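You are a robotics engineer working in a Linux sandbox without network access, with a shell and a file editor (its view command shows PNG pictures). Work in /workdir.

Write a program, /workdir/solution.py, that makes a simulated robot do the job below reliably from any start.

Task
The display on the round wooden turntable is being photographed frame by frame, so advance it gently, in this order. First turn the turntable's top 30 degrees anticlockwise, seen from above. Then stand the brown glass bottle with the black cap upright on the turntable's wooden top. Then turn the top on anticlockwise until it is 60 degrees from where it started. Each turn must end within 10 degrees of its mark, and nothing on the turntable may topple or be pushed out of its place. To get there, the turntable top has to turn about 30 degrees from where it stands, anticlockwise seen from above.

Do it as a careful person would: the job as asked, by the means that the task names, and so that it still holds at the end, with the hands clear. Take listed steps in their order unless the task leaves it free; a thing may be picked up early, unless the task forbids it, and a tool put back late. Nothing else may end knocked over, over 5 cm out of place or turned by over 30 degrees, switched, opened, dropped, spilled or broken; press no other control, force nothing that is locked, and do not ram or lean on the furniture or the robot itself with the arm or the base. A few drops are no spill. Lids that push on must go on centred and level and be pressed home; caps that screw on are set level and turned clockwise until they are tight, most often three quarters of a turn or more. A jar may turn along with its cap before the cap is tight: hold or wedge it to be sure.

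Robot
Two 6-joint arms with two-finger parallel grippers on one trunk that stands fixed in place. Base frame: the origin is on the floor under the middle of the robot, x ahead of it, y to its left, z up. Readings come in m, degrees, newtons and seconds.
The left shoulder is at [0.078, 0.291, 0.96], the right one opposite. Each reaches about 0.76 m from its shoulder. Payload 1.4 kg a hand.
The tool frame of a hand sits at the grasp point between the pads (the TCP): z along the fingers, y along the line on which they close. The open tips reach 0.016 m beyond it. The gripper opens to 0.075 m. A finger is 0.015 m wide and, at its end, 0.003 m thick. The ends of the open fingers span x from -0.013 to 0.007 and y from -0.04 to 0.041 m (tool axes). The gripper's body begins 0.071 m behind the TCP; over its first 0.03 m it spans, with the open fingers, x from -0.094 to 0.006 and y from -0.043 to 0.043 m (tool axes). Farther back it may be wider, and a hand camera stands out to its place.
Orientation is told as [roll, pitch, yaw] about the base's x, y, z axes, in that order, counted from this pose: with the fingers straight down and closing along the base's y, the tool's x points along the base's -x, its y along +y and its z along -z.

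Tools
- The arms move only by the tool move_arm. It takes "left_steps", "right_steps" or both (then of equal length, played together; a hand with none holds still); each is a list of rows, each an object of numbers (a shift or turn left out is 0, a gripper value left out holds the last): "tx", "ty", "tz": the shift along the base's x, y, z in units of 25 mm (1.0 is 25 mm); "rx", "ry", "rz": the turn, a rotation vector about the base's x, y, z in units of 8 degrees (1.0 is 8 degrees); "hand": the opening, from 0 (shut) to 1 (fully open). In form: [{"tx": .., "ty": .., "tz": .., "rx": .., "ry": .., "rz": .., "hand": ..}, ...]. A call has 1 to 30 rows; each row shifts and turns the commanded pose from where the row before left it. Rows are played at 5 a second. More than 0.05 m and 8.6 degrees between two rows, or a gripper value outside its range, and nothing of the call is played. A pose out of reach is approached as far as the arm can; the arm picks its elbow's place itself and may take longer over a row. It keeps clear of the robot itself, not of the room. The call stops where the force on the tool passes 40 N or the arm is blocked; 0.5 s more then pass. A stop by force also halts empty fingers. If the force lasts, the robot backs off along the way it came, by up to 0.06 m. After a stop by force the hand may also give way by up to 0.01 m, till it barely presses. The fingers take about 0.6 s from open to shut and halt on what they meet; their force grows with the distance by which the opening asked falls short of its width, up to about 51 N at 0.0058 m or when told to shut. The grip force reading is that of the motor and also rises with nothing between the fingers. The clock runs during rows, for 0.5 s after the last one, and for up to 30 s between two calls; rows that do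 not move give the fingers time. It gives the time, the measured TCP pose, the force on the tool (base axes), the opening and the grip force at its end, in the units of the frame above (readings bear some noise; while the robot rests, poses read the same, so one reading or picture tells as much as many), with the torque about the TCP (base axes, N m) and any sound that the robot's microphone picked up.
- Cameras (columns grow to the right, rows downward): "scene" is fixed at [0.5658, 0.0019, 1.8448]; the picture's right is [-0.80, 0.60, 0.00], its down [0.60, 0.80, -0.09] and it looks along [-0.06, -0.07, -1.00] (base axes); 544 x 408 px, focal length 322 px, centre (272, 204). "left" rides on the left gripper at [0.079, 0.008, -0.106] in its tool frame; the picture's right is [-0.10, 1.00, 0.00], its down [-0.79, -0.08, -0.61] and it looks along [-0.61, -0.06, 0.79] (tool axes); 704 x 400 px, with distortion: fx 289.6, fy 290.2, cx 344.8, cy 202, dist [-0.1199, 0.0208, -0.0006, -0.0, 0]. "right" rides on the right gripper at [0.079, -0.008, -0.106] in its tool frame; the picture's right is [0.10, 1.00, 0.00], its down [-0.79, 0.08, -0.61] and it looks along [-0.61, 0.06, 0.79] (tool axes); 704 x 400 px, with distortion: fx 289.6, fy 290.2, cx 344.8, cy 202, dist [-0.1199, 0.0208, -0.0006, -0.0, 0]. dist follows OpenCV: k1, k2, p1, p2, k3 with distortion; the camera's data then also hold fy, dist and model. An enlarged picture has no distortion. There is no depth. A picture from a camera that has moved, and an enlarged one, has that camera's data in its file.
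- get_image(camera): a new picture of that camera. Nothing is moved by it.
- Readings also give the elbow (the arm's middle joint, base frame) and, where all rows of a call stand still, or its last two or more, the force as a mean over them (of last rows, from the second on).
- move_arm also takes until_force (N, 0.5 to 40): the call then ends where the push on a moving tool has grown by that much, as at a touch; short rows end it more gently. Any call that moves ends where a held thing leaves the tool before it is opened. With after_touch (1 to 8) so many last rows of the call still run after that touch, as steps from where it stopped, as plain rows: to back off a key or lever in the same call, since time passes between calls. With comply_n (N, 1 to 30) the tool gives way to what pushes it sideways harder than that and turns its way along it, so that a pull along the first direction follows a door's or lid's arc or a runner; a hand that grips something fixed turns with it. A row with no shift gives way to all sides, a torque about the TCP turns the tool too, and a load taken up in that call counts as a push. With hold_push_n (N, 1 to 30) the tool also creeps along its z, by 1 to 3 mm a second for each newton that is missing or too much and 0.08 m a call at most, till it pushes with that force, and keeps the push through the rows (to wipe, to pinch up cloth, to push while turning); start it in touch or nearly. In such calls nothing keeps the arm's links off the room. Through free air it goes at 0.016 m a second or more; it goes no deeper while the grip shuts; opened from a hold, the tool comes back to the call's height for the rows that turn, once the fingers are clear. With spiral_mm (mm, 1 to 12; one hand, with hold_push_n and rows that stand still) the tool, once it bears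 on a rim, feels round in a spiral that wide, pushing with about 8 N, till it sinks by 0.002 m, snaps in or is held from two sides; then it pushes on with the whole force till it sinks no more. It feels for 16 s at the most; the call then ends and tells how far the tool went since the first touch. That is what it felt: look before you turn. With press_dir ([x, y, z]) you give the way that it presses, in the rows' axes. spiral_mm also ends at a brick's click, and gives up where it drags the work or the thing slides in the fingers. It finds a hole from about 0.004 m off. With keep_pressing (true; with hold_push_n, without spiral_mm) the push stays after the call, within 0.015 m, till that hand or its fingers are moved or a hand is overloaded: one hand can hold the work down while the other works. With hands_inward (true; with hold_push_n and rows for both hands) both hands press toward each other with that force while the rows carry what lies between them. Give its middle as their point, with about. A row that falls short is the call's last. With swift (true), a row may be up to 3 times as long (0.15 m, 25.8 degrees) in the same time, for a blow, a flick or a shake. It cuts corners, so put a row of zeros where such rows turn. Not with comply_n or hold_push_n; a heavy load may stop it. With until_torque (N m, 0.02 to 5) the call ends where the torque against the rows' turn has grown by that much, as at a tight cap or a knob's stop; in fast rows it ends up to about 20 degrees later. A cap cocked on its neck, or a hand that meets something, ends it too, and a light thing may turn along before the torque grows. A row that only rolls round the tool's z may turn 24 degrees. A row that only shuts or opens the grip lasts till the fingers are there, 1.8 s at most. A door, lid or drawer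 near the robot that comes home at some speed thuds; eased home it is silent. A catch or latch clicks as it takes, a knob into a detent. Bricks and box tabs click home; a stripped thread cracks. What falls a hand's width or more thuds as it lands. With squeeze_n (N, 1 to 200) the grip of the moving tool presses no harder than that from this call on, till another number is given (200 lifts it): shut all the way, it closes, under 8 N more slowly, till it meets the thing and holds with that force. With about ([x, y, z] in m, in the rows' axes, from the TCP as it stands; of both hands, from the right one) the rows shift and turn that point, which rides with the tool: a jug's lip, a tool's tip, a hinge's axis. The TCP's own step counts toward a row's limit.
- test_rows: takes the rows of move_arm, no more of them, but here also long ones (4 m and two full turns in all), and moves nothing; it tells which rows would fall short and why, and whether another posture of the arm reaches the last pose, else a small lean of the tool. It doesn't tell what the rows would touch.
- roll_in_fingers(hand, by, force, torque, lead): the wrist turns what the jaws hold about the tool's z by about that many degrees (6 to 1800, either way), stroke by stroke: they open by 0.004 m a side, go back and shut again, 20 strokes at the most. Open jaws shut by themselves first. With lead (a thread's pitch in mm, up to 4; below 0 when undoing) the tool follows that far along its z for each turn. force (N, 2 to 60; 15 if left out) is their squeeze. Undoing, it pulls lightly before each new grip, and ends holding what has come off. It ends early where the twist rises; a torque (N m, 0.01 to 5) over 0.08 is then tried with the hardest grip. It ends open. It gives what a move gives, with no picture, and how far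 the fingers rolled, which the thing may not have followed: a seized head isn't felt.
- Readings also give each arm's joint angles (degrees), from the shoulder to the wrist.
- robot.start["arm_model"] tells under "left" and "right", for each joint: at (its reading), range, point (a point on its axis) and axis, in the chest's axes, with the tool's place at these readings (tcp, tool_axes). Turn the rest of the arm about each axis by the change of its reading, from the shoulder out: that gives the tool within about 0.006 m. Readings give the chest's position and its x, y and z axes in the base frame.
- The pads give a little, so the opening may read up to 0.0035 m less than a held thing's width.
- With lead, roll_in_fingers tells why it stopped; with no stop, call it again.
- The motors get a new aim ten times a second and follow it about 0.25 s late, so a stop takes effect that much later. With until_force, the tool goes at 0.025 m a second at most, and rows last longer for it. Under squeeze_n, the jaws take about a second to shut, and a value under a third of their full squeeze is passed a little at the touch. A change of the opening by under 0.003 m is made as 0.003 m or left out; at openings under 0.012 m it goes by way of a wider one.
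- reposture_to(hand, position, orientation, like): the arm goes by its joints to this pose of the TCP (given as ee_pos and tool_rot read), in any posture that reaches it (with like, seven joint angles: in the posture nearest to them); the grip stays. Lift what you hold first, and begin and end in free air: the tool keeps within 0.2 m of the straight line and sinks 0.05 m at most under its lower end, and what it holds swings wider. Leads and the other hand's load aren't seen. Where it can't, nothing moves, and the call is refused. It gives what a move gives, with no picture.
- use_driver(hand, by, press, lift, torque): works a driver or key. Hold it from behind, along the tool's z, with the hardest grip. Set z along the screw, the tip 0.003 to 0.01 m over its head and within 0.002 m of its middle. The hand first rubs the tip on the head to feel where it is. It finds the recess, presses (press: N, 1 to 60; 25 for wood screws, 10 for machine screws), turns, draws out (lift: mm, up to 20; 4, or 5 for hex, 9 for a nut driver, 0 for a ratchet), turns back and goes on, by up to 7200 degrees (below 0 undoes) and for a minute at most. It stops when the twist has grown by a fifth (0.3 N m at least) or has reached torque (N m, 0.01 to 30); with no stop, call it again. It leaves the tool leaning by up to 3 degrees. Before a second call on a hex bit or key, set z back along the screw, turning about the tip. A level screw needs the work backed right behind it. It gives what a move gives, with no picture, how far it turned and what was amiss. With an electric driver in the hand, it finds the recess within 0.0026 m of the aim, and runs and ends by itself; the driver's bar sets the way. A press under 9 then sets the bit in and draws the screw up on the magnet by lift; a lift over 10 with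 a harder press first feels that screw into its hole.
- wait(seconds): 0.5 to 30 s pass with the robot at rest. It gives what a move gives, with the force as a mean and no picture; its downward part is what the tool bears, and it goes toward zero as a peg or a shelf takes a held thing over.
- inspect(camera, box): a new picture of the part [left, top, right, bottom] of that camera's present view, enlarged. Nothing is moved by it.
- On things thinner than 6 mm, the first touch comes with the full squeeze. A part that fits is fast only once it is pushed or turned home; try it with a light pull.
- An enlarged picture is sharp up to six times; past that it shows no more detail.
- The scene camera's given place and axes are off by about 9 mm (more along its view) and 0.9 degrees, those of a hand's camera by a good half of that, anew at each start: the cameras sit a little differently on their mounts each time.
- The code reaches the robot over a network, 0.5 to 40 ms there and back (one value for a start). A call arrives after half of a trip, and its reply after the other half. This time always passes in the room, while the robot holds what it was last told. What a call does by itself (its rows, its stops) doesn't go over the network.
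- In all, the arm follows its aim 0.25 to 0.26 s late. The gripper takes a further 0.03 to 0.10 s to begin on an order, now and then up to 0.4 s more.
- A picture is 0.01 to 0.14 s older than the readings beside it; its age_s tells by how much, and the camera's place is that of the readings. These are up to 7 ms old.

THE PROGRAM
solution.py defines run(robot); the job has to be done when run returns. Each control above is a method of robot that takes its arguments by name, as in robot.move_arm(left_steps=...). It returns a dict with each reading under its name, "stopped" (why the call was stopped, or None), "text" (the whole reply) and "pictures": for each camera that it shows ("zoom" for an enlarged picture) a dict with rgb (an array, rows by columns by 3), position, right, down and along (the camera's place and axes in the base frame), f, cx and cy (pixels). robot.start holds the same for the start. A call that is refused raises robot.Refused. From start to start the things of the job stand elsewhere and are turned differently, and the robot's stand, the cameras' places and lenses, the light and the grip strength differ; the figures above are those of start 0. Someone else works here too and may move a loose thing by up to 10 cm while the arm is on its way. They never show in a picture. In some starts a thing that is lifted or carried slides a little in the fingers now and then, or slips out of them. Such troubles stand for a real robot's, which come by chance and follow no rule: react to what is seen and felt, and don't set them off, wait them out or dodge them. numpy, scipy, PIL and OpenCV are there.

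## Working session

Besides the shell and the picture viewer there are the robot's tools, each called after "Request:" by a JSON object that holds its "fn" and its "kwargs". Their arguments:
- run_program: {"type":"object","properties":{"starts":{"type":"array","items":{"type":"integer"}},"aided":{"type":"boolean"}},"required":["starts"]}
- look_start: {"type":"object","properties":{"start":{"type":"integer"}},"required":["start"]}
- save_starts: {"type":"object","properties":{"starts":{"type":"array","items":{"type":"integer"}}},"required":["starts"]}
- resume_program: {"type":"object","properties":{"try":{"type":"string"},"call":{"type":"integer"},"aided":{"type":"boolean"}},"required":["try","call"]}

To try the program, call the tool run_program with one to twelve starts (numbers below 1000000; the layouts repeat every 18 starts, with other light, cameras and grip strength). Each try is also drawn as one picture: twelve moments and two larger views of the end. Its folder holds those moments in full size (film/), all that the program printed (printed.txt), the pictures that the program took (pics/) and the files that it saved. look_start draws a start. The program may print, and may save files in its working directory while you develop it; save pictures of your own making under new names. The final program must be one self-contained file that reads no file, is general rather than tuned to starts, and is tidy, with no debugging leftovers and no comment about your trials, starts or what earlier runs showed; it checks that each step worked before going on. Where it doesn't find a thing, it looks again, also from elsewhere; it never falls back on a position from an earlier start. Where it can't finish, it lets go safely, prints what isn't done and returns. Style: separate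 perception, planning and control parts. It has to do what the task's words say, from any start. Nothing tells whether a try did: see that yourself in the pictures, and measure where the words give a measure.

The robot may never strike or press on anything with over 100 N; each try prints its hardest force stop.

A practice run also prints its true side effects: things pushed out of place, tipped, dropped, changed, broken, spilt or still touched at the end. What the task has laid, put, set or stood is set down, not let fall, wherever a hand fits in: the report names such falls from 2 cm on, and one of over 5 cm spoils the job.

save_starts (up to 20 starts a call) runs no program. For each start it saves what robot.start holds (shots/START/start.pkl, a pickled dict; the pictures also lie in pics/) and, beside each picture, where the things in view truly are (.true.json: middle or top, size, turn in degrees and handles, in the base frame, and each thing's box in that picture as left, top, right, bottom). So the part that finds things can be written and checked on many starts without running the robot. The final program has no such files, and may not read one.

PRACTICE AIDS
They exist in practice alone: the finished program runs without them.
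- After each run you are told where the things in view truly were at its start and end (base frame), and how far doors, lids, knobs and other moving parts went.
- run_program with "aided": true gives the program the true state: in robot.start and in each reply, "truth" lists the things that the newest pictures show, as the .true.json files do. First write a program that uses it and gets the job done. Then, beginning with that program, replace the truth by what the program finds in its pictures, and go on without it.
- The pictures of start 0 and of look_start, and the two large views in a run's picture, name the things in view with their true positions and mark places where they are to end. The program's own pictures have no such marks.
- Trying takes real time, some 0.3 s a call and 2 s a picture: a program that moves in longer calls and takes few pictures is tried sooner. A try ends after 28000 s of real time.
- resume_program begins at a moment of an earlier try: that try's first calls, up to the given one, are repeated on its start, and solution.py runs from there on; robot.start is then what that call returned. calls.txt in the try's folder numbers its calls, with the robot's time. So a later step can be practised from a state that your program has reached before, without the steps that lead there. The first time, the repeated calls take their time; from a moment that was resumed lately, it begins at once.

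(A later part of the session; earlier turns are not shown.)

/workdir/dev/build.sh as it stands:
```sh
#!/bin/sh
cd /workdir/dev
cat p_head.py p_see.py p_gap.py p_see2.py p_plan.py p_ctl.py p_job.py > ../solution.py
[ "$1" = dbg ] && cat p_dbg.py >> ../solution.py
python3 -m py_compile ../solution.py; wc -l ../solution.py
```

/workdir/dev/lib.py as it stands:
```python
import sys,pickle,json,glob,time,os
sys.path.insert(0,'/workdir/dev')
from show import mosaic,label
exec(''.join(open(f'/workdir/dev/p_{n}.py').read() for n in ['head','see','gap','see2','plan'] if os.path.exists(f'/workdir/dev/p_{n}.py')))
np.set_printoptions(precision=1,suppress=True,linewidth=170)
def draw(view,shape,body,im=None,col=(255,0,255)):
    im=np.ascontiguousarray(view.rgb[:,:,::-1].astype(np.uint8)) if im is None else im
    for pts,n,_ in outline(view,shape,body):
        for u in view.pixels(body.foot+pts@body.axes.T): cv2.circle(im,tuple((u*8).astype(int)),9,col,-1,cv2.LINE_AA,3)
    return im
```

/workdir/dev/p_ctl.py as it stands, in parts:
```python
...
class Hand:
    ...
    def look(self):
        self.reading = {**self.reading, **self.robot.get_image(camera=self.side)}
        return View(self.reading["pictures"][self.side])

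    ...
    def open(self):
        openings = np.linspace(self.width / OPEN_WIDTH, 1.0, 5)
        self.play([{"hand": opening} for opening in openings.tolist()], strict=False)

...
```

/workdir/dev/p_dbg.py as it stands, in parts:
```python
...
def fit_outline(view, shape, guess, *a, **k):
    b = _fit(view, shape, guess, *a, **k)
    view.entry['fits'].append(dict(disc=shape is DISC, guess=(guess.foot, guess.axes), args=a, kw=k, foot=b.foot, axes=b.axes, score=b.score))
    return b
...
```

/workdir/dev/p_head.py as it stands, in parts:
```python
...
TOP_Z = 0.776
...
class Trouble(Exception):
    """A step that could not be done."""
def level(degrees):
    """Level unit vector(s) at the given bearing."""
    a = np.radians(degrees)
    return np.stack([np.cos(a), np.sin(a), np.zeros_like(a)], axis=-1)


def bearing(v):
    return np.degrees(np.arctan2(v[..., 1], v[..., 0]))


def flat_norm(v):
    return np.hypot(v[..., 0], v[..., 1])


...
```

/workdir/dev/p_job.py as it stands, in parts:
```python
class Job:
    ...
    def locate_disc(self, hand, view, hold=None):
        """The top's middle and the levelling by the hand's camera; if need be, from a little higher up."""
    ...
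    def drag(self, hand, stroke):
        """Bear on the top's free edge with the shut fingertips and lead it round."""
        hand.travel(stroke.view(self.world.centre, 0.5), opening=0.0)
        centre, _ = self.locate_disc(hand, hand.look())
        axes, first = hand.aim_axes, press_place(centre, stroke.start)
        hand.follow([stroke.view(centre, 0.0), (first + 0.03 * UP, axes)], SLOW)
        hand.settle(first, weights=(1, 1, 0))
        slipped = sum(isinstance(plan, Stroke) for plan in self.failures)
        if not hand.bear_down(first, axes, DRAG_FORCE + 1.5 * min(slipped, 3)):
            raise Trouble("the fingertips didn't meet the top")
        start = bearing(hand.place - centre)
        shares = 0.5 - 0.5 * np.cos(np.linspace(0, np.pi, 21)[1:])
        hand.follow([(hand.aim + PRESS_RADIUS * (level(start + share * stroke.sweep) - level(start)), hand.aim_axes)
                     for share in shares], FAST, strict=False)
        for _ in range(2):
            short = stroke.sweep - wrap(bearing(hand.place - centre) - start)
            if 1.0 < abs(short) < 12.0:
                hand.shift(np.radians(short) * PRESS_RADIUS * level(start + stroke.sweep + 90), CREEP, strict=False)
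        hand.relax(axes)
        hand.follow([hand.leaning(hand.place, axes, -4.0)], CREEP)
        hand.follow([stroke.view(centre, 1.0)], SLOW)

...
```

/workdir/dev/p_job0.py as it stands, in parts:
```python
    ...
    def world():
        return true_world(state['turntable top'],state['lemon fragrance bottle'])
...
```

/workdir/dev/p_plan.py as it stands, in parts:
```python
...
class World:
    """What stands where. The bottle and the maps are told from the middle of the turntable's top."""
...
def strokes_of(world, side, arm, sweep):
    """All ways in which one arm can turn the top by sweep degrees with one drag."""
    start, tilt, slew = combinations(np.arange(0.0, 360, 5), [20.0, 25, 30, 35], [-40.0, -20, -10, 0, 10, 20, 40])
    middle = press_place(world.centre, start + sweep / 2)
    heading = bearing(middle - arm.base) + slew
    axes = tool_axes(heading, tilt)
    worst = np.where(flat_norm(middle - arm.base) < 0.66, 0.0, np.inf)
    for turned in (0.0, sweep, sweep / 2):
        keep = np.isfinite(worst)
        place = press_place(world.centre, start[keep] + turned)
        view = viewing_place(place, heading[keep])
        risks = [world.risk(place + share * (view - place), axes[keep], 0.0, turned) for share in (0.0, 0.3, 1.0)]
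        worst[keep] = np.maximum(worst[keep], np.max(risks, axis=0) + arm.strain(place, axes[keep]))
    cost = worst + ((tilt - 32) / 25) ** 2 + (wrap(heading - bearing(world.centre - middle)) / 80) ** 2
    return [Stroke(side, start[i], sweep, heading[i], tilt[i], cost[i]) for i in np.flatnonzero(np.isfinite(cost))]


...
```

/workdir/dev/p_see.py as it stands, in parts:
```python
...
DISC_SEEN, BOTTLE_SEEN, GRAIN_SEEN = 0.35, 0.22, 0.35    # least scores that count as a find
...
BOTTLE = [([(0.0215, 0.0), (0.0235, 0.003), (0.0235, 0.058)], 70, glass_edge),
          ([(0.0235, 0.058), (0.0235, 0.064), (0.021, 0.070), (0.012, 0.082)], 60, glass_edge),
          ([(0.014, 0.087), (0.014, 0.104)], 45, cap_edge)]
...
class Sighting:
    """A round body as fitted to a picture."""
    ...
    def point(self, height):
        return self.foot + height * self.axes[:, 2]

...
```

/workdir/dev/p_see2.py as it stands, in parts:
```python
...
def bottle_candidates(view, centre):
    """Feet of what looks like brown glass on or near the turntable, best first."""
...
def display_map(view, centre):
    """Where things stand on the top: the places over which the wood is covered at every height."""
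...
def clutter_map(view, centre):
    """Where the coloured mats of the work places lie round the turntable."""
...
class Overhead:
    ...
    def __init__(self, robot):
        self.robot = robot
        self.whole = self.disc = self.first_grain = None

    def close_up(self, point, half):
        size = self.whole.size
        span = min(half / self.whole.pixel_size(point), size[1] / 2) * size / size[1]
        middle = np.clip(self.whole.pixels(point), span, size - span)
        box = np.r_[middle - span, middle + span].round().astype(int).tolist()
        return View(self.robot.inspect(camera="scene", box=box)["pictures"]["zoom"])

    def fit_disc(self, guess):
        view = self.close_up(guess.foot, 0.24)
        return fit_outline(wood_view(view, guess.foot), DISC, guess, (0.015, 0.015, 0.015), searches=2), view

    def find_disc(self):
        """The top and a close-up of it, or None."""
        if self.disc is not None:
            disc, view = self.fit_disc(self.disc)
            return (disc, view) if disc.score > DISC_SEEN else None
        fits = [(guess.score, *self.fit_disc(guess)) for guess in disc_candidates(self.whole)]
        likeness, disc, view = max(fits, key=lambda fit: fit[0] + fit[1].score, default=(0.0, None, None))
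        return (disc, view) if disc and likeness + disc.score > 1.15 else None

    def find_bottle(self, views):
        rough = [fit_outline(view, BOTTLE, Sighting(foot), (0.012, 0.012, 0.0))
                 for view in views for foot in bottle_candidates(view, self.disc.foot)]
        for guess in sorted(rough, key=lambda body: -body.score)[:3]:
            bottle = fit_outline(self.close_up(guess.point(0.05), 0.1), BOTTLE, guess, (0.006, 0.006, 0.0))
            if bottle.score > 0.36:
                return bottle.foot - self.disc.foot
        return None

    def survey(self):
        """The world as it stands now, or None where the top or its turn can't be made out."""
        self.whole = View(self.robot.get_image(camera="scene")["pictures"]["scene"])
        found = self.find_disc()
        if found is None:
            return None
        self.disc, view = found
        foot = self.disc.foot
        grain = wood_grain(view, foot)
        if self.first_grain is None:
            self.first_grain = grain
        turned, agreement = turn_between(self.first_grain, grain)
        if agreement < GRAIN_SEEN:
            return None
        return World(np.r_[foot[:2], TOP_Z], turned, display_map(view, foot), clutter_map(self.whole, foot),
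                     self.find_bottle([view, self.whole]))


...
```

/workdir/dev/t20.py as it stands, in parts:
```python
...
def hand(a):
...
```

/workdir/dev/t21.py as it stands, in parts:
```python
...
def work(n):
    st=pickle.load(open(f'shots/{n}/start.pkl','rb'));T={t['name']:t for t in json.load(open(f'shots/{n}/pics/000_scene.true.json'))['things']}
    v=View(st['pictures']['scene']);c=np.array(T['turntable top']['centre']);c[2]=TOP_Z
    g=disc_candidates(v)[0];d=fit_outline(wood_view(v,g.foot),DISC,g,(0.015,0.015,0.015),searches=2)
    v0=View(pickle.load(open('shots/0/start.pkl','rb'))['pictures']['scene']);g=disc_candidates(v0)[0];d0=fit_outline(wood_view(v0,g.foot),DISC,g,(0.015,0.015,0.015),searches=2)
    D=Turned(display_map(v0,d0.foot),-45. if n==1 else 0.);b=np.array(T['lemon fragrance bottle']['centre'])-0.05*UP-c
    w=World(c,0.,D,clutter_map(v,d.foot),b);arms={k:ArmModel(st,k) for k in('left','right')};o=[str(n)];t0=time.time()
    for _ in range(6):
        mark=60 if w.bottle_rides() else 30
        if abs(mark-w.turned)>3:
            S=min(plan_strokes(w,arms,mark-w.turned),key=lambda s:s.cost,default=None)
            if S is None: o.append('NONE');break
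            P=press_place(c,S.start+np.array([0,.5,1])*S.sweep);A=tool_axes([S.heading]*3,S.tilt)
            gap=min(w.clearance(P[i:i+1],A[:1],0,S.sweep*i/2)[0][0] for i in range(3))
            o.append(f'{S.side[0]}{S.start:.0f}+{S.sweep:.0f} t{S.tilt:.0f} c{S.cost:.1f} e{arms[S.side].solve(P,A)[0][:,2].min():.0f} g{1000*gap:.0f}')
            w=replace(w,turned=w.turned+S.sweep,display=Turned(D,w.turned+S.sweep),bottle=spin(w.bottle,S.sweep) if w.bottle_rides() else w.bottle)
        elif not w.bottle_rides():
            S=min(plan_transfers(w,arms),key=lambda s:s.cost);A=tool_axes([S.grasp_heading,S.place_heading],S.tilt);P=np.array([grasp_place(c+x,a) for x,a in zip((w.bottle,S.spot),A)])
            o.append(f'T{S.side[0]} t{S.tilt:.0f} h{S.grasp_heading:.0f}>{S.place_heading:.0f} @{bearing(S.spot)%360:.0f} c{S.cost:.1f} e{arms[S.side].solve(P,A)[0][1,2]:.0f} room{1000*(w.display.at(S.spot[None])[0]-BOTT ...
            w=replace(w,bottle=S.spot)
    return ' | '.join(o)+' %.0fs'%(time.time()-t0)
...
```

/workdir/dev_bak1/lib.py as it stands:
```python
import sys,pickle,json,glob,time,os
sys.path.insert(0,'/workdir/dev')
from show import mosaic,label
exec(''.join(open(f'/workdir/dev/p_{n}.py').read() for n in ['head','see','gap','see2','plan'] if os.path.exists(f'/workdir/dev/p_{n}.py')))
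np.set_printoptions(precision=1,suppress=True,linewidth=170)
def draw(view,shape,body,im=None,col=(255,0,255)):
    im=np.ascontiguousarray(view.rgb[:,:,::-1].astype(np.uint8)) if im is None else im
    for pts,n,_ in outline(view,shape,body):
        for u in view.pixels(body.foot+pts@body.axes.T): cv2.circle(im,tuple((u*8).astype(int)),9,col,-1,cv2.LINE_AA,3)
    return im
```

```bash
cd /workdir; cp -r dev dev_bak2; python3 - <<'E'
import re
p='dev/p_plan.py';s=open(p).read()
s=s.replace("[20.0, 25, 30, 35], [-40.0","[20.0, 28, 35, 42, 48], [-40.0").replace("flat_norm(middle - arm.base) < 0.66","flat_norm(middle - arm.base) < 0.69")
open(p,'w').write(s)
p='dev/t21.py';s=open(p).read()
s=s.replace("w=World(c,0.","c=c+[float(os.environ.get('DX',0)),0,0];w=World(c,0.")
open(p,'w').write(s)
E
nproc; python3 dev/t21.py | cut -c1-230; echo; DX=0.02 python3 dev/t21.py | grep -E '^(4|5|8|9|13|16) '| cut -c1-230
```

```text
2
0 | r205+30 t42 c0.6 e86 g46 | Tr t45 h27>10 @177 c5.1 e88 room46 g[47 26] | l120+30 t48 c1.1 e76 g40 2s
1 | r215+30 t35 c1.5 e102 g36 | Tr t0 h-14>-116 @192 c11.8 e112 room47 g[41 17] | r130+30 t35 c1.4 e144 g34 2s
2 | r205+30 t42 c0.6 e86 g46 | Tr t45 h35>10 @177 c4.4 e88 room46 g[47 26] | l120+30 t48 c1.1 e76 g40 2s
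3 | r205+30 t42 c0.6 e82 g45 | Tr t45 h24>-1 @180 c4.4 e75 room43 g[47 29] | l120+30 t48 c1.0 e83 g40 2s
4 | r180+30 t48 c0.9 e88 g40 | Tr t45 h27>8 @177 c6.1 e70 room46 g[47 27] | r215+30 t48 c2.3 e62 g33 1s
5 | l145+30 t48 c1.1 e74 g41 | Tr t45 h29>13 @177 c6.4 e58 room46 g[47 25] | l125+30 t48 c1.7 e66 g34 1s
6 | r205+30 t42 c0.6 e82 g45 | Tr t45 h34>-1 @180 c6.3 e75 room43 g[47 29] | l120+30 t48 c1.0 e83 g40 2s
7 | r220+30 t42 c0.9 e91 g43 | Tr t45 h15>-3 @180 c4.0 e100 room43 g[47 28] | l120+30 t48 c0.9 e94 g40 2s
8 | r180+30 t48 c0.9 e87 g40 | Tr t45 h37>8 @177 c5.3 e70 room46 g[47 27] | r215+30 t48 c2.4 e62 g33 1s
9 | r180+30 t48 c0.9 e87 g40 | Tr t45 h32>8 @177 c6.8 e69 room46 g[47 27] | r215+30 t48 c2.4 e62 g33 1s
10 | r205+30 t42 c0.6 e87 g45 | Tr t38 h35>6 @177 c5.1 e85 room46 g[63 28] | r220+30 t48 c1.4 e81 g38 2s
11 | r205+30 t42 c0.6 e103 g45 | Tr t45 h41>13 @177 c4.8 e103 room46 g[47 25] | l120+30 t48 c0.9 e94 g40 2s
12 | r205+30 t42 c0.6 e86 g46 | Tr t45 h33>10 @177 c6.1 e88 room46 g[47 26] | l120+30 t48 c1.1 e76 g40 2s
13 | r195+30 t48 c1.0 e78 g41 | Tr t45 h29>13 @177 c7.3 e58 room46 g[47 25] | l125+30 t48 c1.7 e66 g34 1s
14 | r205+30 t42 c0.6 e103 g45 | Tr t38 h43>12 @180 c5.8 e96 room43 g[60 23] | l120+30 t48 c0.9 e94 g40 2s
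15 | r205+30 t42 c0.6 e86 g46 | Tr t45 h27>10 @177 c5.4 e88 room46 g[47 26] | l120+30 t48 c1.1 e76 g40 2s
16 | r180+30 t48 c0.9 e88 g40 | Tr t45 h26>8 @177 c6.2 e70 room46 g[47 27] | r215+30 t48 c2.4 e62 g33 1s
17 | r205+30 t42 c0.6 e104 g45 | Tr t38 h33>8 @177 c4.8 e101 room46 g[63 27] | l120+30 t48 c0.9 e86 g40 2s

4 | r180+30 t48 c1.0 e81 g40 | Tr t45 h26>8 @177 c6.7 e60 room46 g[47 27] | l140+30 t48 c3.5 e55 g26 1s
5 | l140+30 t48 c1.4 e68 g38 | Tr t45 h28>9 @189 c8.0 e55 room32 g[47 25] | l140+30 t48 c2.4 e66 g26 1s
8 | r180+30 t48 c1.0 e80 g40 | Tr t45 h36>8 @177 c6.1 e60 room46 g[47 27] | l140+30 t48 c3.5 e55 g26 1s
9 | r180+30 t48 c1.0 e80 g40 | Tr t45 h30>8 @177 c7.4 e60 room46 g[47 27] | l140+30 t48 c3.5 e55 g26 1s
13 | r185+30 t48 c1.2 e74 g38 | Tr t45 h27>10 @186 c9.2 e53 room35 g[47 23] | l140+30 t48 c2.4 e66 g26 1s
16 | r180+30 t48 c1.0 e80 g40 | Tr t45 h24>8 @177 c6.8 e60 room46 g[47 27] | l140+30 t48 c3.5 e55 g26 1s
```

```bash
cd /workdir; cat runs/012_start9/printed.txt | cut -c1-220; sed -n 36,50p runs/012_start9/calls.txt; cat runs/013_start9/printed.txt runs/018_start9/printed.txt | cut -c1-200 | head -30; cat runs/012_start9/holds.txt; echo; cat runs/017_start9/holds.txt; echo; cat runs/019_start9/holds.txt; grep -il "slip\|left the tool\|leaves\|thud" runs/*/printed.txt
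```

```text
  c7 surv 0.0 155.0 [-336,151,-36] [-341,151,23]0
   right 205.0 30.0 11.7 35.0 0.8
  c16 bear True [3,1,7]
  c27 surv 27.0 182.1 [-335,151,-36] [-341,151,23]0
   right 45.0 32.5 -6.7 177 7.5
Starting this step again: the right arm was stopped: stopped in row 7 (right hand): the held thing left the tool; the commanded pose is now the measured one
  call 47 heard: crash, thud
Not done: standing the bottle on the top; turning the top to 60 degrees (the right arm was stopped: stopped in row 4 (right hand): the held thing left the tool; the commanded pose is now the measured one).
36 64.4 s get_image
37 65.7 s move_arm
38 66.4 s move_arm
39 67.2 s move_arm
40 67.9 s move_arm
41 68.6 s move_arm
42 70.0 s move_arm
43 70.0 s get_image
44 72.7 s move_arm
45 74.8 s move_arm
46 75.6 s move_arm
47 77.4 s move_arm
t: 72.7
left_ee_pos: [0.17, 0.4917, 1.0293]
left_tool_rot: [0.1, -14.8, 59.9]
left_ft_force: [0.0, 0.1, 0.2]
left_ft_torque: [-0.02, -0.01, -0.01]
left_gripper_width: 0.075
left_grasp_force: 0.1
left_joint angles: [-60.1, -13.9, 0.0, 104.7, 74.5, 90.1, -0.1]
left_elbow: [0.0381, 0.2619, 1.216]
right_ee_pos: [0.4145, 0.0935, 0.8546]
right_tool_rot: [-0.9, -43.2, 33.2]
right_ft_force: [0.0, -1.3, -0.6]
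right_ft_torque: [0.02, 0.03, 0.0]
right_gripper_width: 0.0264
right_grasp_force: 58.0
right_joint angles: [50.9, 36.3, 0.0, 93.7, 8.4, 102.8, 13.1]
right_elbow: [0.1711, -0.163, 1.1731]
right joints allow a turn about the tool's z of: [100.0, -130.0]
chest position: [0.0, -0.0, 0.96]
chest axes: [[1.0, 0.0, 0.0], [0.0, 1.0, 0.0], [0.0, 0.0, 1.0]]
stopped in row 7 (right hand): the held thing left the tool; the commanded pose is now the measured one
[('lemon fragrance bottle', [0.421, 0.074, 0.791], 2), ('fragrance bottle cap', [0.42, 0.076, 0.836], 2)]
[('lemon fragrance bottle', [0.421, 0.074, 0.791], 2), ('fragrance bottle cap', [0.42, 0.076, 0.836], 2)]
0.0264 58.8 [0.4146, 0.0935, 0.8547]
[('lemon fragrance bottle', [0.421, 0.074, 0.791], 2), ('fragrance bottle cap', [0.42, 0.076, 0.836], 2)]
{'right_ee_pos': [0.6552, -0.0596, 0.8848], 'right_tool_rot': [0.6, -45.4, -7.0], 'right_ft_force': [-9.2, -4.0, -1.6], 'right_ft_torque': [0.06, -0.17, -0.05], 'right_gripper_width': 0.0439, 'right_g
Traceback (most recent call last):

38 0.0441 [4,-2,-3] -47.9 -2.0 0.36 [-340,148,23]0 [-342,169,36]
42 0.0439 [6,-1,1] -44.2 0.6 0.41 [-279,-6,61]4 [-273,3,74]
46 0.0439 [4,-2,-1] -48.0 -1.2 0.38 [-282,-8,84]4 [-275,1,97]
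52 0.0439 [4,-3,2] -48.3 -1.0 0.33 [-133,-8,83]3 [-106,10,120]

39 0.0441 [4,-2,-3] -41.5 -1.8 0.50 [-340,149,23]0 [-341,170,33]
43 0.0441 [5,-1,-8] -38.9 -2.2 0.39 [-277,-1,57]1 [-271,10,64]
48 0.0439 [7,-1,4] -40.0 -1.2 0.53 [-160,4,79]6 [-153,14,97]
runs/012_start9/printed.txt
runs/013_start9/printed.txtcat: runs/012_start9/holds.txt: No such file or directory
```

```bash
cd /workdir; python3 - <<'E'
def sub(p,*pairs):
    s=open(p).read()
    for a,b in pairs:
        assert s.count(a)==1,(p,a,s.count(a));s=s.replace(a,b)
    open(p,'w').write(s)
sub('dev/p_plan.py',("((tilt - 32) / 25) ** 2","((tilt - 34) / 13) ** 2"))
sub('dev/p_see2.py',
("""        self.whole = self.disc = self.first_grain = None
""","""        self.whole = self.disc = self.first_grain = None
        self.correction = np.zeros(3)    # from where this camera sees the top to where the hands find it
"""),
("""            disc, view = self.fit_disc(self.disc)
            return (disc, view) if disc.score > DISC_SEEN else None
""","""            disc, view = self.fit_disc(self.disc)
            if disc.score > DISC_SEEN:
                return disc, view
"""),
("""    def find_bottle(self, views):
        rough = [fit_outline(view, BOTTLE, Sighting(foot), (0.012, 0.012, 0.0))
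                 for view in views for foot in bottle_candidates(view, self.disc.foot)]
        for guess in sorted(rough, key=lambda body: -body.score)[:3]:
            bottle = fit_outline(self.close_up(guess.point(0.05), 0.1), BOTTLE, guess, (0.006, 0.006, 0.0))
            if bottle.score > 0.36:
                return bottle.foot - self.disc.foot
        return None
""","""    def bottle_at(self, foot):
        \"\"\"The foot of the bottle that a close-up shows standing at about this place, or None.\"\"\"
        guess = Sighting(self.disc.foot + foot)
        bottle = fit_outline(self.close_up(guess.point(0.05), 0.1), BOTTLE, guess, (0.006, 0.006, 0.0))
        return bottle.foot - self.disc.foot if bottle.score > 0.36 else None

    def find_bottle(self, views):
        rough = [fit_outline(view, BOTTLE, Sighting(foot), (0.012, 0.012, 0.0))
                 for view in views for foot in bottle_candidates(view, self.disc.foot)]
        rough.sort(key=lambda body: -body.score)
        feet = (self.bottle_at(body.foot - self.disc.foot) for body in rough[:3])
        return next((foot for foot in feet if foot is not None), None)
"""),
("""        return World(np.r_[foot[:2], TOP_Z], turned, display_map(view, foot), clutter_map(self.whole, foot),
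                     self.find_bottle([view, self.whole]))""",
"""        return World(np.r_[foot[:2], TOP_Z] + self.correction, turned, display_map(view, foot),
                     clutter_map(self.whole, foot), self.find_bottle([view, self.whole]))"""))
sub('dev/p_job.py',
("""        centre, _ = self.locate_disc(hand, hand.look())
        axes, first""","""        centre, _ = self.locate_disc(hand, hand.look())
        ahead = level(bearing(centre - hand.place))
        self.overhead.correction += (centre - self.world.centre) @ ahead * ahead
        if not self.failures and self.overhead.bottle_at(self.world.bottle) is None:
            raise Trouble("the bottle isn't seen where it was")
        axes, first"""))
E
dev/build.sh dbg; python3 dev/t21.py | cut -c1-170
```

```text
1217 ../solution.py
0 | r205+30 t42 c0.8 e86 g46 | Tr t45 h27>10 @177 c5.1 e88 room46 g[47 26] | l120+30 t42 c1.6 e66 g32 3s
1 | r215+30 t35 c1.5 e102 g36 | Tr t0 h-14>-116 @192 c11.8 e112 room47 g[41 17] | r130+30 t35 c1.4 e144 g34 3s
2 | r205+30 t42 c0.8 e86 g46 | Tr t45 h35>10 @177 c4.4 e88 room46 g[47 26] | l120+30 t42 c1.5 e66 g32 3s
3 | r205+30 t42 c0.9 e82 g45 | Tr t45 h24>-1 @180 c4.4 e75 room43 g[47 29] | l120+30 t42 c1.3 e74 g33 3s
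4 | r200+30 t42 c1.2 e70 g39 | Tr t45 h27>8 @177 c6.1 e70 room46 g[47 27] | r215+30 t48 c3.1 e62 g33 2s
5 | l145+30 t42 c1.5 e64 g37 | Tr t45 h29>13 @177 c6.4 e58 room46 g[47 25] | l125+30 t48 c2.4 e66 g34 2s
6 | r205+30 t42 c0.9 e82 g45 | Tr t45 h34>-1 @180 c6.3 e75 room43 g[47 29] | l120+30 t42 c1.3 e74 g33 3s
7 | r215+30 t35 c0.9 e86 g35 | Tr t45 h15>-3 @180 c4.0 e100 room43 g[47 28] | l120+30 t42 c1.3 e86 g34 3s
8 | r200+30 t42 c1.2 e70 g39 | Tr t45 h37>8 @177 c5.3 e70 room46 g[47 27] | r215+30 t48 c3.1 e62 g33 2s
9 | r200+30 t42 c1.2 e70 g39 | Tr t45 h32>8 @177 c6.8 e69 room46 g[47 27] | r215+30 t48 c3.1 e62 g33 2s
10 | r205+30 t42 c0.9 e87 g45 | Tr t38 h35>6 @177 c5.1 e85 room46 g[63 28] | r220+30 t42 c1.6 e72 g31 3s
11 | r205+30 t42 c0.8 e103 g45 | Tr t45 h41>13 @177 c4.8 e103 room46 g[47 25] | l120+30 t42 c1.3 e86 g34 3s
12 | r205+30 t42 c0.8 e86 g46 | Tr t45 h33>10 @177 c6.1 e88 room46 g[47 26] | l120+30 t42 c1.6 e66 g32 3s
13 | r200+30 t42 c1.5 e64 g40 | Tr t45 h29>13 @177 c7.3 e58 room46 g[47 25] | l125+30 t48 c2.4 e66 g34 2s
14 | r205+30 t42 c0.8 e103 g45 | Tr t38 h43>12 @180 c5.8 e96 room43 g[60 23] | l120+30 t42 c1.3 e86 g34 3s
15 | r205+30 t42 c0.8 e86 g46 | Tr t45 h27>10 @177 c5.4 e88 room46 g[47 26] | l120+30 t42 c1.6 e66 g32 3s
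16 | r200+30 t42 c1.2 e70 g39 | Tr t45 h26>8 @177 c6.2 e70 room46 g[47 27] | r215+30 t48 c3.1 e62 g33 2s
17 | r205+30 t35 c0.8 e95 g35 | Tr t38 h33>8 @177 c4.8 e101 room46 g[63 27] | r225+30 t35 c1.2 e76 g34 3s
```

Request:
{"fn": "run_program", "kwargs": {"starts": [112,5,8,13,0], "aided": true}}

```text
start 112: the program ran to its end; ended at 598 s after 267 calls; force stops 0; side effects: none; picture: runs/022_start112/film.png
truly, at the start (base frame, m): turntable top middle [0.762, -0.069, 0.767], turned to 155.0 degrees (shut 0.0, open 360.0); lemon fragrance bottle middle [0.458, 0.057, 0.79], turned -28.0 degrees; wooden turntable top [0.762, -0.069, 0.776], turned -25.0 degrees; fragrance bottle cap middle [0.458, 0.057, 0.836], turned -28.0 degrees; probe cover middle [0.509, 0.349, 0.942], turned 170.0 degrees; number four scale tare button middle [0.439, -0.373, 0.761], slid to -0.0 (shut 0.0, open 0.001); candle wick middle [0.523, 0.26, 0.805], turned 112.0 degrees; dropper cap middle [0.664, -0.06, 0.855], turned -67.0 degrees; glass measuring jug middle [0.518, 0.263, 0.811], turned -14.0 degrees; number two thermometer middle [0.528, 0.287, 0.852], turned 170.0 degrees; dye bottle middle [0.664, -0.06, 0.82], turned -67.0 degrees; number four scale power button middle [0.439, -0.438, 0.761], slid to -0.0 (shut 0.0, open 0.001); number four scale middle [0.507, -0.405, 0.75], turned -90.0 degrees; number two cork trivet middle [0.546, 0.271, 0.745], turned -80.0 degrees; dropper cap middle [0.725, -0.15, 0.855], turned -39.0 degrees; number two scale power button middle [0.428, 0.419, 0.761], slid to -0.0 (shut 0.0, open 0.001)
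truly, at the end (base frame, m): turntable top middle [0.762, -0.069, 0.767], turned to 185.9 degrees (shut 0.0, open 360.0); lemon fragrance bottle middle [0.607, -0.063, 0.826], turned -48.0 degrees; checked cloth middle [0.269, -0.565, 0.682], its own corners [[0.352, -0.698, 0.587], [0.344, -0.422, 0.589], [0.249, -0.444, 0.552], [0.264, -0.696, 0.557]], 24% lying open; number two scale tare button middle [0.43, 0.484, 0.761], slid to -0.0 (shut 0.0, open 0.001); number two scale power button middle [0.428, 0.419, 0.761], slid to -0.0 (shut 0.0, open 0.001); probe cover middle [0.509, 0.349, 0.942], turned 170.0 degrees; number four scale power button middle [0.439, -0.438, 0.761], slid to -0.0 (shut 0.0, open 0.001); rose candle middle [0.435, 0.655, 0.786], turned -155.0 degrees; number four scale tare button middle [0.439, -0.373, 0.761], slid to -0.0 (shut 0.0, open 0.001); number two scale middle [0.497, 0.449, 0.75], turned -92.0 degrees; number four thermometer middle [0.545, -0.614, 0.851], turned -38.0 degrees; glass measuring jug middle [0.51, -0.611, 0.811], turned 54.0 degrees
truly, parts that move: turntable top turns from 0 (shut) to 360 (open) degrees: 155 at the start, 155 to 187.6 on the way, 185.9 at the end; number four scale tare button slides from 0 (shut) to 1 (open) mm: -0 at the start, -0 to -0 on the way, -0 at the end; number four scale power button slides from 0 (shut) to 1 (open) mm: -0 at the start, -0 to -0 on the way, -0 at the end; number two scale power button slides from 0 (shut) to 1 (open) mm: -0 at the start, -0 to -0 on the way, -0 at the end; number two scale tare button slides from 0 (shut) to 1 (open) mm: -0 at the start, -0 to -0 on the way, -0 at the end; spray trigger turns from 0 (shut) to 22 (open) degrees: -0 at the start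, -0 to -0 on the way, -0 at the end
  c191 surv 28.5 183.7 [-155,8,0] [-155,12,59]0 e68 f12
   left 115.0 31.5 -21.8 48.0 6.5
  c198 stopped in row 25 (left hand): the arm was blocked (hand on something outside); the commanded pose is now the measured one
This step is begun anew: the left arm was stopped: stopped in row 25 (left hand): the arm was blocked (hand on something outside); the commanded pose is now the measured one
  c203 surv 27.0 182.1 [-156,12,0] [-154,16,59]0 e32 f18
   left 145.0 33.0 -29.8 48.0 4.3
  c211 stopped in row 2 (left hand): the arm was blocked (hand on something outside); the commanded pose is now the measured one
This step is begun anew: the left arm was stopped: stopped in row 2 (left hand): the arm was blocked (hand on something outside); the commanded pose is now the measured one
  c216 surv 24.0 179.2 [-154,20,0] [-153,24,59]0 e64 f17
   right 205.0 36.0 21.7 48.0 4.1
  c224 stopped in row 23 (right hand): the arm was blocked (hand on something outside); the commanded pose is now the measured one
This step is begun anew: the right arm was stopped: stopped in row 23 (right hand): the arm was blocked (hand on something outside); the commanded pose is now the measured one
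  c229 surv 24.0 179.2 [-154,20,0] [-153,24,59]0 e85 f10
   right 220.0 18.0 10.4 42.0 4.7
  c237 stopped in row 2 (right hand): the arm was blocked (hand on something outside); the commanded pose is now the measured one
This step is begun anew: the right arm was stopped: stopped in row 2 (right hand): the arm was blocked (hand on something outside); the commanded pose is now the measured one
  c242 surv 31.0 185.9 [-156,2,0] [-155,6,59]0 e70 f18
   right 150.0 29.0 7.5 48.0 7.1
  c249 stopped in row 23 (right hand): the arm was blocked (hand on something outside); the commanded pose is now the measured one
This step is begun anew: the right arm was stopped: stopped in row 23 (right hand): the arm was blocked (hand on something outside); the commanded pose is now the measured one
  c255 surv 30.5 185.9 [-156,2,0] [-155,6,59]0 e46 f9
   left 130.0 29.5 -25.2 48.0 3.2
  c262 stopped in row 25 (left hand): the arm was blocked (hand on something outside); the commanded pose is now the measured one
This step is begun anew: the left arm was stopped: stopped in row 25 (left hand): the arm was blocked (hand on something outside); the commanded pose is now the measured one
  c267 surv 30.5 185.9 [-156,2,0] [-155,6,59]0 e56 f10
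Not done: turning the top to 60 degrees (too many attempts came to nothing).

start 5: the program ran to its end; ended at 590 s after 274 calls; force stops 0; side effects: none; picture: runs/022_start5/film.png
truly, at the start (base frame, m): turntable top middle [0.762, -0.019, 0.767], turned to 155.0 degrees (shut 0.0, open 360.0); lemon fragrance bottle middle [0.467, -0.072, 0.79], turned 74.0 degrees; wooden turntable top [0.762, -0.019, 0.776], turned -25.0 degrees; fragrance bottle cap middle [0.467, -0.072, 0.836], turned 74.0 degrees; probe cover middle [0.509, 0.399, 0.942], turned 170.0 degrees; candle wick middle [0.523, 0.31, 0.805], turned 112.0 degrees; glass measuring jug middle [0.518, 0.313, 0.811], turned -14.0 degrees; number two thermometer middle [0.528, 0.337, 0.852], turned 170.0 degrees; number four scale tare button middle [0.439, -0.323, 0.761], slid to -0.0 (shut 0.0, open 0.001); number two cork trivet middle [0.546, 0.321, 0.745], turned -80.0 degrees; number two scale power button middle [0.428, 0.469, 0.761], slid to -0.0 (shut 0.0, open 0.001); number four scale power button middle [0.439, -0.388, 0.761], slid to -0.0 (shut 0.0, open 0.001); number four scale middle [0.507, -0.355, 0.75], turned -90.0 degrees; laminated work mat middle [0.542, 0.42, 0.74], turned -90.0 degrees; dropper cap middle [0.664, -0.01, 0.855], turned -67.0 degrees; dropper cap middle [0.709, 0.084, 0.855], turned -130.0 degrees
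truly, at the end (base frame, m): turntable top middle [0.762, -0.019, 0.767], turned to 191.8 degrees (shut 0.0, open 360.0); lemon fragrance bottle middle [0.612, -0.031, 0.826], turned 90.0 degrees; checked cloth middle [0.269, -0.515, 0.682], its own corners [[0.352, -0.648, 0.587], [0.344, -0.372, 0.589], [0.249, -0.394, 0.552], [0.264, -0.646, 0.557]], 24% lying open; number four scale power button middle [0.439, -0.388, 0.761], slid to -0.0 (shut 0.0, open 0.001); number four scale tare button middle [0.439, -0.323, 0.761], slid to -0.0 (shut 0.0, open 0.001); number four thermometer middle [0.545, -0.564, 0.851], turned -38.0 degrees; glass measuring jug middle [0.51, -0.561, 0.811], turned 54.0 degrees; candle wick middle [0.515, -0.552, 0.798], turned 123.0 degrees; number two scale middle [0.497, 0.499, 0.75], turned -92.0 degrees
truly, parts that move: turntable top turns from 0 (shut) to 360 (open) degrees: 155 at the start, 154.9 to 193.7 on the way, 191.8 at the end; number four scale tare button slides from 0 (shut) to 1 (open) mm: -0 at the start, -0 to -0 on the way, -0 at the end; number two scale power button slides from 0 (shut) to 1 (open) mm: -0 at the start, -0 to -0 on the way, -0 at the end; number four scale power button slides from 0 (shut) to 1 (open) mm: -0 at the start, -0 to -0 on the way, -0 at the end; number two scale tare button slides from 0 (shut) to 1 (open) mm: -0 at the start, -0 to -0 on the way, -0 at the end; spray trigger turns from 0 (shut) to 22 (open) degrees: -0 at the start, -0 to -0 on the way, -0 at the end
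 [-147,-14,0] [-150,-14,59]0 e76 f11
   right 230.0 11.2 13.0 48.0 5.5
  c209 stopped in row 24 (right hand): the arm was blocked (hand on something outside); the commanded pose is now the measured one
This step is begun anew: the right arm was stopped: stopped in row 24 (right hand): the arm was blocked (hand on something outside); the commanded pose is now the measured one
  c214 surv 38.0 193.0 [-147,-14,0] [-150,-15,59]0 e67 f14
   left 160.0 22.0 -28.2 48.0 4.2
  c221 stopped in row 24 (left hand): the arm was blocked (hand on something outside); the commanded pose is now the measured one
This step is begun anew: the left arm was stopped: stopped in row 24 (left hand): the arm was blocked (hand on something outside); the commanded pose is now the measured one
  c226 surv 38.0 193.0 [-147,-14,0] [-150,-15,59]0 e72 f8
   left 145.0 22.0 -24.1 48.0 2.9
  c233 stopped in row 24 (left hand): the arm was blocked (hand on something outside); the commanded pose is now the measured one
This step is begun anew: the left arm was stopped: stopped in row 24 (left hand): the arm was blocked (hand on something outside); the commanded pose is now the measured one
  c238 surv 37.5 192.8 [-147,-13,0] [-150,-14,59]0 e70 f9
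   left 115.0 22.5 -16.6 48.0 4.9
  c245 stopped in row 25 (left hand): the arm was blocked (hand on something outside); the commanded pose is now the measured one
This step is begun anew: the left arm was stopped: stopped in row 25 (left hand): the arm was blocked (hand on something outside); the commanded pose is now the measured one
  c250 surv 37.0 192.1 [-148,-11,0] [-150,-12,59]0 e38 f12
   right 215.0 23.0 25.1 48.0 3.9
  c257 stopped in row 23 (right hand): the arm was blocked (hand on something outside); the commanded pose is now the measured one
This step is begun anew: the right arm was stopped: stopped in row 23 (right hand): the arm was blocked (hand on something outside); the commanded pose is now the measured one
  c262 surv 37.0 192.1 [-147,-11,0] [-150,-13,59]0 e76 f12
   left 130.0 23.0 -20.2 48.0 2.5
  c269 stopped in row 24 (left hand): the arm was blocked (hand on something outside); the commanded pose is now the measured one
This step is begun anew: the left arm was stopped: stopped in row 24 (left hand): the arm was blocked (hand on something outside); the commanded pose is now the measured one
  c274 surv 36.5 191.8 [-147,-12,0] [-150,-12,59]0 e60 f10
Not done: turning the top to 60 degrees (too many attempts came to nothing).

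start 8: the program ran to its end; ended at 587 s after 267 calls; force stops 0; side effects: none; picture: runs/022_start8/film.png
truly, at the start (base frame, m): turntable top middle [0.762, -0.069, 0.767], turned to 155.0 degrees (shut 0.0, open 360.0); lemon fragrance bottle middle [0.529, 0.053, 0.79], turned -52.0 degrees; wooden turntable top [0.762, -0.069, 0.776], turned -25.0 degrees; fragrance bottle cap middle [0.529, 0.053, 0.836], turned -52.0 degrees; number four scale power button middle [0.439, -0.438, 0.761], slid to -0.0 (shut 0.0, open 0.001); number four scale tare button middle [0.439, -0.373, 0.761], slid to -0.0 (shut 0.0, open 0.001); probe cover middle [0.509, 0.349, 0.942], turned 170.0 degrees; candle wick middle [0.523, 0.26, 0.805], turned 112.0 degrees; glass measuring jug middle [0.518, 0.263, 0.811], turned -14.0 degrees; number two thermometer middle [0.528, 0.287, 0.852], turned 170.0 degrees; checked cloth middle [0.269, -0.565, 0.682], its own corners [[0.352, -0.698, 0.587], [0.344, -0.422, 0.589], [0.249, -0.444, 0.552], [0.264, -0.696, 0.557]], 24% lying open; number four thermometer middle [0.545, -0.614, 0.851], turned -38.0 degrees; number four scale middle [0.507, -0.405, 0.75], turned -90.0 degrees; glass measuring jug middle [0.51, -0.611, 0.811], turned 54.0 degrees; laminated work mat middle [0.525, -0.493, 0.74], turned -91.0 degrees; number two cork trivet middle [0.546, 0.271, 0.745], turned -80.0 degrees
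truly, at the end (base frame, m): turntable top middle [0.762, -0.069, 0.767], turned to 186.4 degrees (shut 0.0, open 360.0); lemon fragrance bottle middle [0.61, -0.058, 0.826], turned -81.0 degrees; checked cloth middle [0.269, -0.565, 0.682], its own corners [[0.352, -0.698, 0.587], [0.344, -0.422, 0.589], [0.249, -0.444, 0.552], [0.264, -0.696, 0.557]], 24% lying open; number two scale power button middle [0.428, 0.419, 0.761], slid to -0.0 (shut 0.0, open 0.001); number four scale power button middle [0.439, -0.438, 0.761], slid to -0.0 (shut 0.0, open 0.001); probe cover middle [0.509, 0.349, 0.942], turned 170.0 degrees; number four scale tare button middle [0.439, -0.373, 0.761], slid to -0.0 (shut 0.0, open 0.001); number four thermometer middle [0.545, -0.614, 0.851], turned -38.0 degrees; glass measuring jug middle [0.51, -0.611, 0.811], turned 54.0 degrees; number two scale middle [0.497, 0.449, 0.75], turned -92.0 degrees; number four scale middle [0.507, -0.405, 0.75], turned -90.0 degrees
truly, parts that move: turntable top turns from 0 (shut) to 360 (open) degrees: 155 at the start, 155 to 188.1 on the way, 186.4 at the end; number four scale power button slides from 0 (shut) to 1 (open) mm: -0 at the start, -0 to -0 on the way, -0 at the end; number four scale tare button slides from 0 (shut) to 1 (open) mm: -0 at the start, -0 to -0 on the way, -0 at the end; number two scale tare button slides from 0 (shut) to 1 (open) mm: -0 at the start, -0 to -0 on the way, -0 at the end; number two scale power button slides from 0 (shut) to 1 (open) mm: -0 at the start, -0 to -0 on the way, -0 at the end; spray trigger turns from 0 (shut) to 22 (open) degrees: -0 at the start, -0 to -0 on the way, -0 at the end
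surv 31.5 186.6 [-151,11,0] [-152,10,59]0 e48 f12
   right 225.0 14.2 10.5 48.0 4.9
  c201 stopped in row 24 (right hand): the arm was blocked (hand on something outside); the commanded pose is now the measured one
This step is begun anew: the right arm was stopped: stopped in row 24 (right hand): the arm was blocked (hand on something outside); the commanded pose is now the measured one
  c206 surv 31.5 186.5 [-151,12,0] [-152,10,59]0 e71 f8
   left 155.0 28.5 -40.1 48.0 6.9
  c213 stopped in row 24 (left hand): the arm was blocked (hand on something outside); the commanded pose is now the measured one
This step is begun anew: the left arm was stopped: stopped in row 24 (left hand): the arm was blocked (hand on something outside); the commanded pose is now the measured one
  c218 surv 31.5 186.6 [-151,12,0] [-152,10,59]0 e63 f8
   right 210.0 28.5 22.8 48.0 3.1
  c225 stopped in row 23 (right hand): the arm was blocked (hand on something outside); the commanded pose is now the measured one
This step is begun anew: the right arm was stopped: stopped in row 23 (right hand): the arm was blocked (hand on something outside); the commanded pose is now the measured one
  c230 surv 31.5 186.6 [-151,12,0] [-152,10,59]0 e78 f8
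   left 125.0 28.5 -22.2 48.0 3.3
  c237 stopped in row 25 (left hand): the arm was blocked (hand on something outside); the commanded pose is now the measured one
This step is begun anew: the left arm was stopped: stopped in row 25 (left hand): the arm was blocked (hand on something outside); the commanded pose is now the measured one
  c242 surv 31.5 186.3 [-151,12,0] [-152,11,59]0 e44 f10
   left 140.0 28.5 -26.2 48.0 3.4
  c250 stopped in row 24 (left hand): the arm was blocked (hand on something outside); the commanded pose is now the measured one
This step is begun anew: the left arm was stopped: stopped in row 24 (left hand): the arm was blocked (hand on something outside); the commanded pose is now the measured one
  c255 surv 31.5 186.4 [-151,12,0] [-152,11,59]0 e61 f14
   left 155.0 28.5 -40.2 48.0 6.3
  c262 stopped in row 23 (left hand): the arm was blocked (hand on something outside); the commanded pose is now the measured one
This step is begun anew: the left arm was stopped: stopped in row 23 (left hand): the arm was blocked (hand on something outside); the commanded pose is now the measured one
  c267 surv 31.5 186.4 [-151,12,0] [-152,11,59]0 e63 f12
Not done: turning the top to 60 degrees (too many attempts came to nothing).

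start 13: the program ran to its end; ended at 228 s after 119 calls; force stops 0; side effects: none; picture: runs/022_start13/film.png
truly, at the start (base frame, m): turntable top middle [0.762, -0.019, 0.767], turned to 155.0 degrees (shut 0.0, open 360.0); lemon fragrance bottle middle [0.411, 0.034, 0.79], turned -157.0 degrees; wooden turntable top [0.762, -0.019, 0.776], turned -25.0 degrees; fragrance bottle cap middle [0.411, 0.034, 0.836], turned -157.0 degrees; candle wick middle [0.523, 0.31, 0.805], turned 112.0 degrees; glass measuring jug middle [0.518, 0.313, 0.811], turned -14.0 degrees; number two thermometer middle [0.528, 0.337, 0.852], turned 170.0 degrees; number four scale tare button middle [0.439, -0.323, 0.761], slid to -0.0 (shut 0.0, open 0.001); number two cork trivet middle [0.546, 0.321, 0.745], turned -80.0 degrees; number two scale power button middle [0.428, 0.469, 0.761], slid to -0.0 (shut 0.0, open 0.001); number four scale power button middle [0.439, -0.388, 0.761], slid to -0.0 (shut 0.0, open 0.001); number four scale middle [0.507, -0.355, 0.75], turned -90.0 degrees; laminated work mat middle [0.542, 0.42, 0.74], turned -90.0 degrees; dropper cap middle [0.664, -0.01, 0.855], turned -67.0 degrees; number two scale middle [0.497, 0.499, 0.75], turned -92.0 degrees; number two scale tare button middle [0.43, 0.534, 0.761], slid to -0.0 (shut 0.0, open 0.001)
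truly, at the end (base frame, m): turntable top middle [0.762, -0.019, 0.767], turned to 217.0 degrees (shut 0.0, open 360.0); lemon fragrance bottle middle [0.624, -0.09, 0.826], turned -142.0 degrees; checked cloth middle [0.269, -0.515, 0.682], its own corners [[0.352, -0.648, 0.587], [0.344, -0.372, 0.589], [0.249, -0.394, 0.552], [0.264, -0.646, 0.557]], 24% lying open; number two scale power button middle [0.428, 0.469, 0.761], slid to -0.0 (shut 0.0, open 0.001); number four scale power button middle [0.439, -0.388, 0.761], slid to -0.0 (shut 0.0, open 0.001); number four scale tare button middle [0.439, -0.323, 0.761], slid to -0.0 (shut 0.0, open 0.001); number four thermometer middle [0.545, -0.564, 0.851], turned -38.0 degrees; glass measuring jug middle [0.51, -0.561, 0.811], turned 54.0 degrees; candle wick middle [0.515, -0.552, 0.798], turned 123.0 degrees; number two scale middle [0.497, 0.499, 0.75], turned -92.0 degrees; probe cover middle [0.596, -0.603, 0.941], turned -38.0 degrees; number four scale middle [0.507, -0.355, 0.75], turned -90.0 degrees
truly, parts that move: turntable top turns from 0 (shut) to 360 (open) degrees: 155 at the start, 155 to 217.3 on the way, 217 at the end; number four scale tare button slides from 0 (shut) to 1 (open) mm: -0 at the start, -0 to -0 on the way, -0 at the end; number two scale power button slides from 0 (shut) to 1 (open) mm: -0 at the start, -0 to -0 on the way, -0 at the end; number four scale power button slides from 0 (shut) to 1 (open) mm: -0 at the start, -0 to -0 on the way, -0 at the end; number two scale tare button slides from 0 (shut) to 1 (open) mm: -0 at the start, -0 to -0 on the way, -0 at the end; spray trigger turns from 0 (shut) to 22 (open) degrees: -0 at the start, -0 to -0 on the way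, -0 at the end
  c7 surv 0.0 155.0 [-348,49,-36] [-351,53,23]0 e104 f4
   right 200.0 30.0 19.2 42.0 1.4
  c16 bear True [2,3,2]
  c26 surv 31.0 186.0 [-348,49,-36] [-351,53,23]0 e64 f10
   right 45.0 29.5 13.8 177 8.7
  c59 bear True [-1,1,-4]
  c66 surv 31.0 186.1 [-154,8,0] [-155,10,59]0 e52 f13
   left 125.0 29.0 -19.3 48.0 2.1
  c75 bear True [2,0,-3]
  c84 surv 31.0 186.0 [-154,8,0] [-155,10,59]0 e66 f14
   left 140.0 29.0 -23.5 48.0 2.7
  c92 bear True [7,-1,-4]
  c102 surv 34.5 189.6 [-154,-1,0] [-156,0,59]0 e74 f11
   right 215.0 25.5 25.5 48.0 3.4
  c109 bear True [2,-2,-2]
  c119 surv 62.0 217.0 [-135,-73,0] [-138,-71,59]0 e60 f16
Done: the top stands at 62.0 degrees with the bottle on it.

start 0: the program ran to its end; ended at 181 s after 98 calls; force stops 0; side effects: none; picture: runs/022_start0/film.png
truly, at the start (base frame, m): turntable top middle [0.712, -0.069, 0.767], turned to 155.0 degrees (shut 0.0, open 360.0); lemon fragrance bottle middle [0.469, 0.062, 0.79], turned 158.0 degrees; fragrance bottle cap middle [0.469, 0.062, 0.836], turned 158.0 degrees; number four scale power button middle [0.389, -0.438, 0.761], slid to -0.0 (shut 0.0, open 0.001); probe cover middle [0.459, 0.349, 0.942], turned 170.0 degrees; number four scale tare button middle [0.389, -0.373, 0.761], slid to -0.0 (shut 0.0, open 0.001); glass measuring jug middle [0.468, 0.263, 0.811], turned -14.0 degrees; number two thermometer middle [0.478, 0.287, 0.852], turned 170.0 degrees; number four thermometer middle [0.495, -0.614, 0.851], turned -38.0 degrees; number four scale middle [0.457, -0.405, 0.75], turned -90.0 degrees; glass measuring jug middle [0.46, -0.611, 0.811], turned 54.0 degrees; laminated work mat middle [0.475, -0.493, 0.74],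 turned -91.0 degrees; checked cloth middle [0.219, -0.565, 0.682], its own corners [[0.302, -0.698, 0.587], [0.294, -0.422, 0.589], [0.199, -0.444, 0.552], [0.214, -0.696, 0.557]], 24% lying open; number two cork trivet middle [0.496, 0.271, 0.745], turned -80.0 degrees; number four cork trivet middle [0.478, -0.585, 0.745], turned 20.0 degrees; number two scale power button middle [0.378, 0.419, 0.761], slid to -0.0 (shut 0.0, open 0.001)
truly, at the end (base frame, m): turntable top middle [0.712, -0.069, 0.767], turned to 216.7 degrees (shut 0.0, open 360.0); lemon fragrance bottle middle [0.581, -0.146, 0.826], turned 176.0 degrees; wooden turntable top [0.712, -0.069, 0.776], turned 37.0 degrees; number four scale power button middle [0.389, -0.438, 0.761], slid to -0.0 (shut 0.0, open 0.001); number two scale tare button middle [0.38, 0.484, 0.761], slid to -0.0 (shut 0.0, open 0.001); checked cloth middle [0.219, -0.565, 0.682], its own corners [[0.302, -0.698, 0.587], [0.294, -0.422, 0.589], [0.199, -0.444, 0.552], [0.214, -0.696, 0.557]], 24% lying open; number four scale tare button middle [0.389, -0.373, 0.761], slid to -0.0 (shut 0.0, open 0.001); number two scale power button middle [0.378, 0.419, 0.761], slid to -0.0 (shut 0.0, open 0.001); rose candle middle [0.385, 0.655, 0.786], turned -155.0 degrees; number four thermometer middle [0.495, -0.614, 0.851], turned -38.0 degrees; glass measuring jug middle [0.46, -0.611, 0.811], turned 54.0 degrees; candle wick middle [0.465, -0.602, 0.798], turned 123.0 degrees; number four scale middle [0.457, -0.405, 0.75], turned -90.0 degrees; number two scale middle [0.447, 0.449, 0.75], turned -92.0 degrees; laminated work mat middle [0.475, -0.493, 0.74], turned -91.0 degrees; probe cover middle [0.546, -0.653,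 0.941], turned -38.0 degrees
truly, parts that move: turntable top turns from 0 (shut) to 360 (open) degrees: 155 at the start, 155 to 216.7 on the way, 216.7 at the end; number four scale power button slides from 0 (shut) to 1 (open) mm: -0 at the start, -0 to -0 on the way, -0 at the end; number four scale tare button slides from 0 (shut) to 1 (open) mm: -0 at the start, -0 to -0 on the way, -0 at the end; number two scale power button slides from 0 (shut) to 1 (open) mm: -0 at the start, -0 to -0 on the way, -0 at the end; number two scale tare button slides from 0 (shut) to 1 (open) mm: -0 at the start, -0 to -0 on the way, -0 at the end; spray trigger turns from 0 (shut) to 22 (open) degrees: -0 at the start, -0 to -0 on the way, -0 at the end
  c5 surv 0.0 155.0 [-240,131,-36] [-243,131,23]0 e104 f2
   right 205.0 30.0 22.6 42.0 0.8
  c14 bear True [7,3,4]
  c22 surv 28.5 183.8 [-240,131,-36] [-243,131,23]0 e86 f8
   right 45.0 26.5 10.3 177 6.2
  c57 bear True [4,3,-4]
  c64 surv 29.0 183.9 [-150,7,0] [-152,6,59]0 e86 f9
   left 120.0 31.0 -15.9 42.0 1.7
  c72 bear True [1,-2,-4]
  c81 surv 28.5 183.8 [-150,7,0] [-152,7,59]0 e66 f9
   right 220.0 31.5 19.0 42.0 1.8
  c89 bear True [7,0,2]
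  c98 surv 61.5 216.7 [-130,-75,0] [-131,-77,59]0 e66 f12
Done: the top stands at 61.5 degrees with the bottle on it.
```

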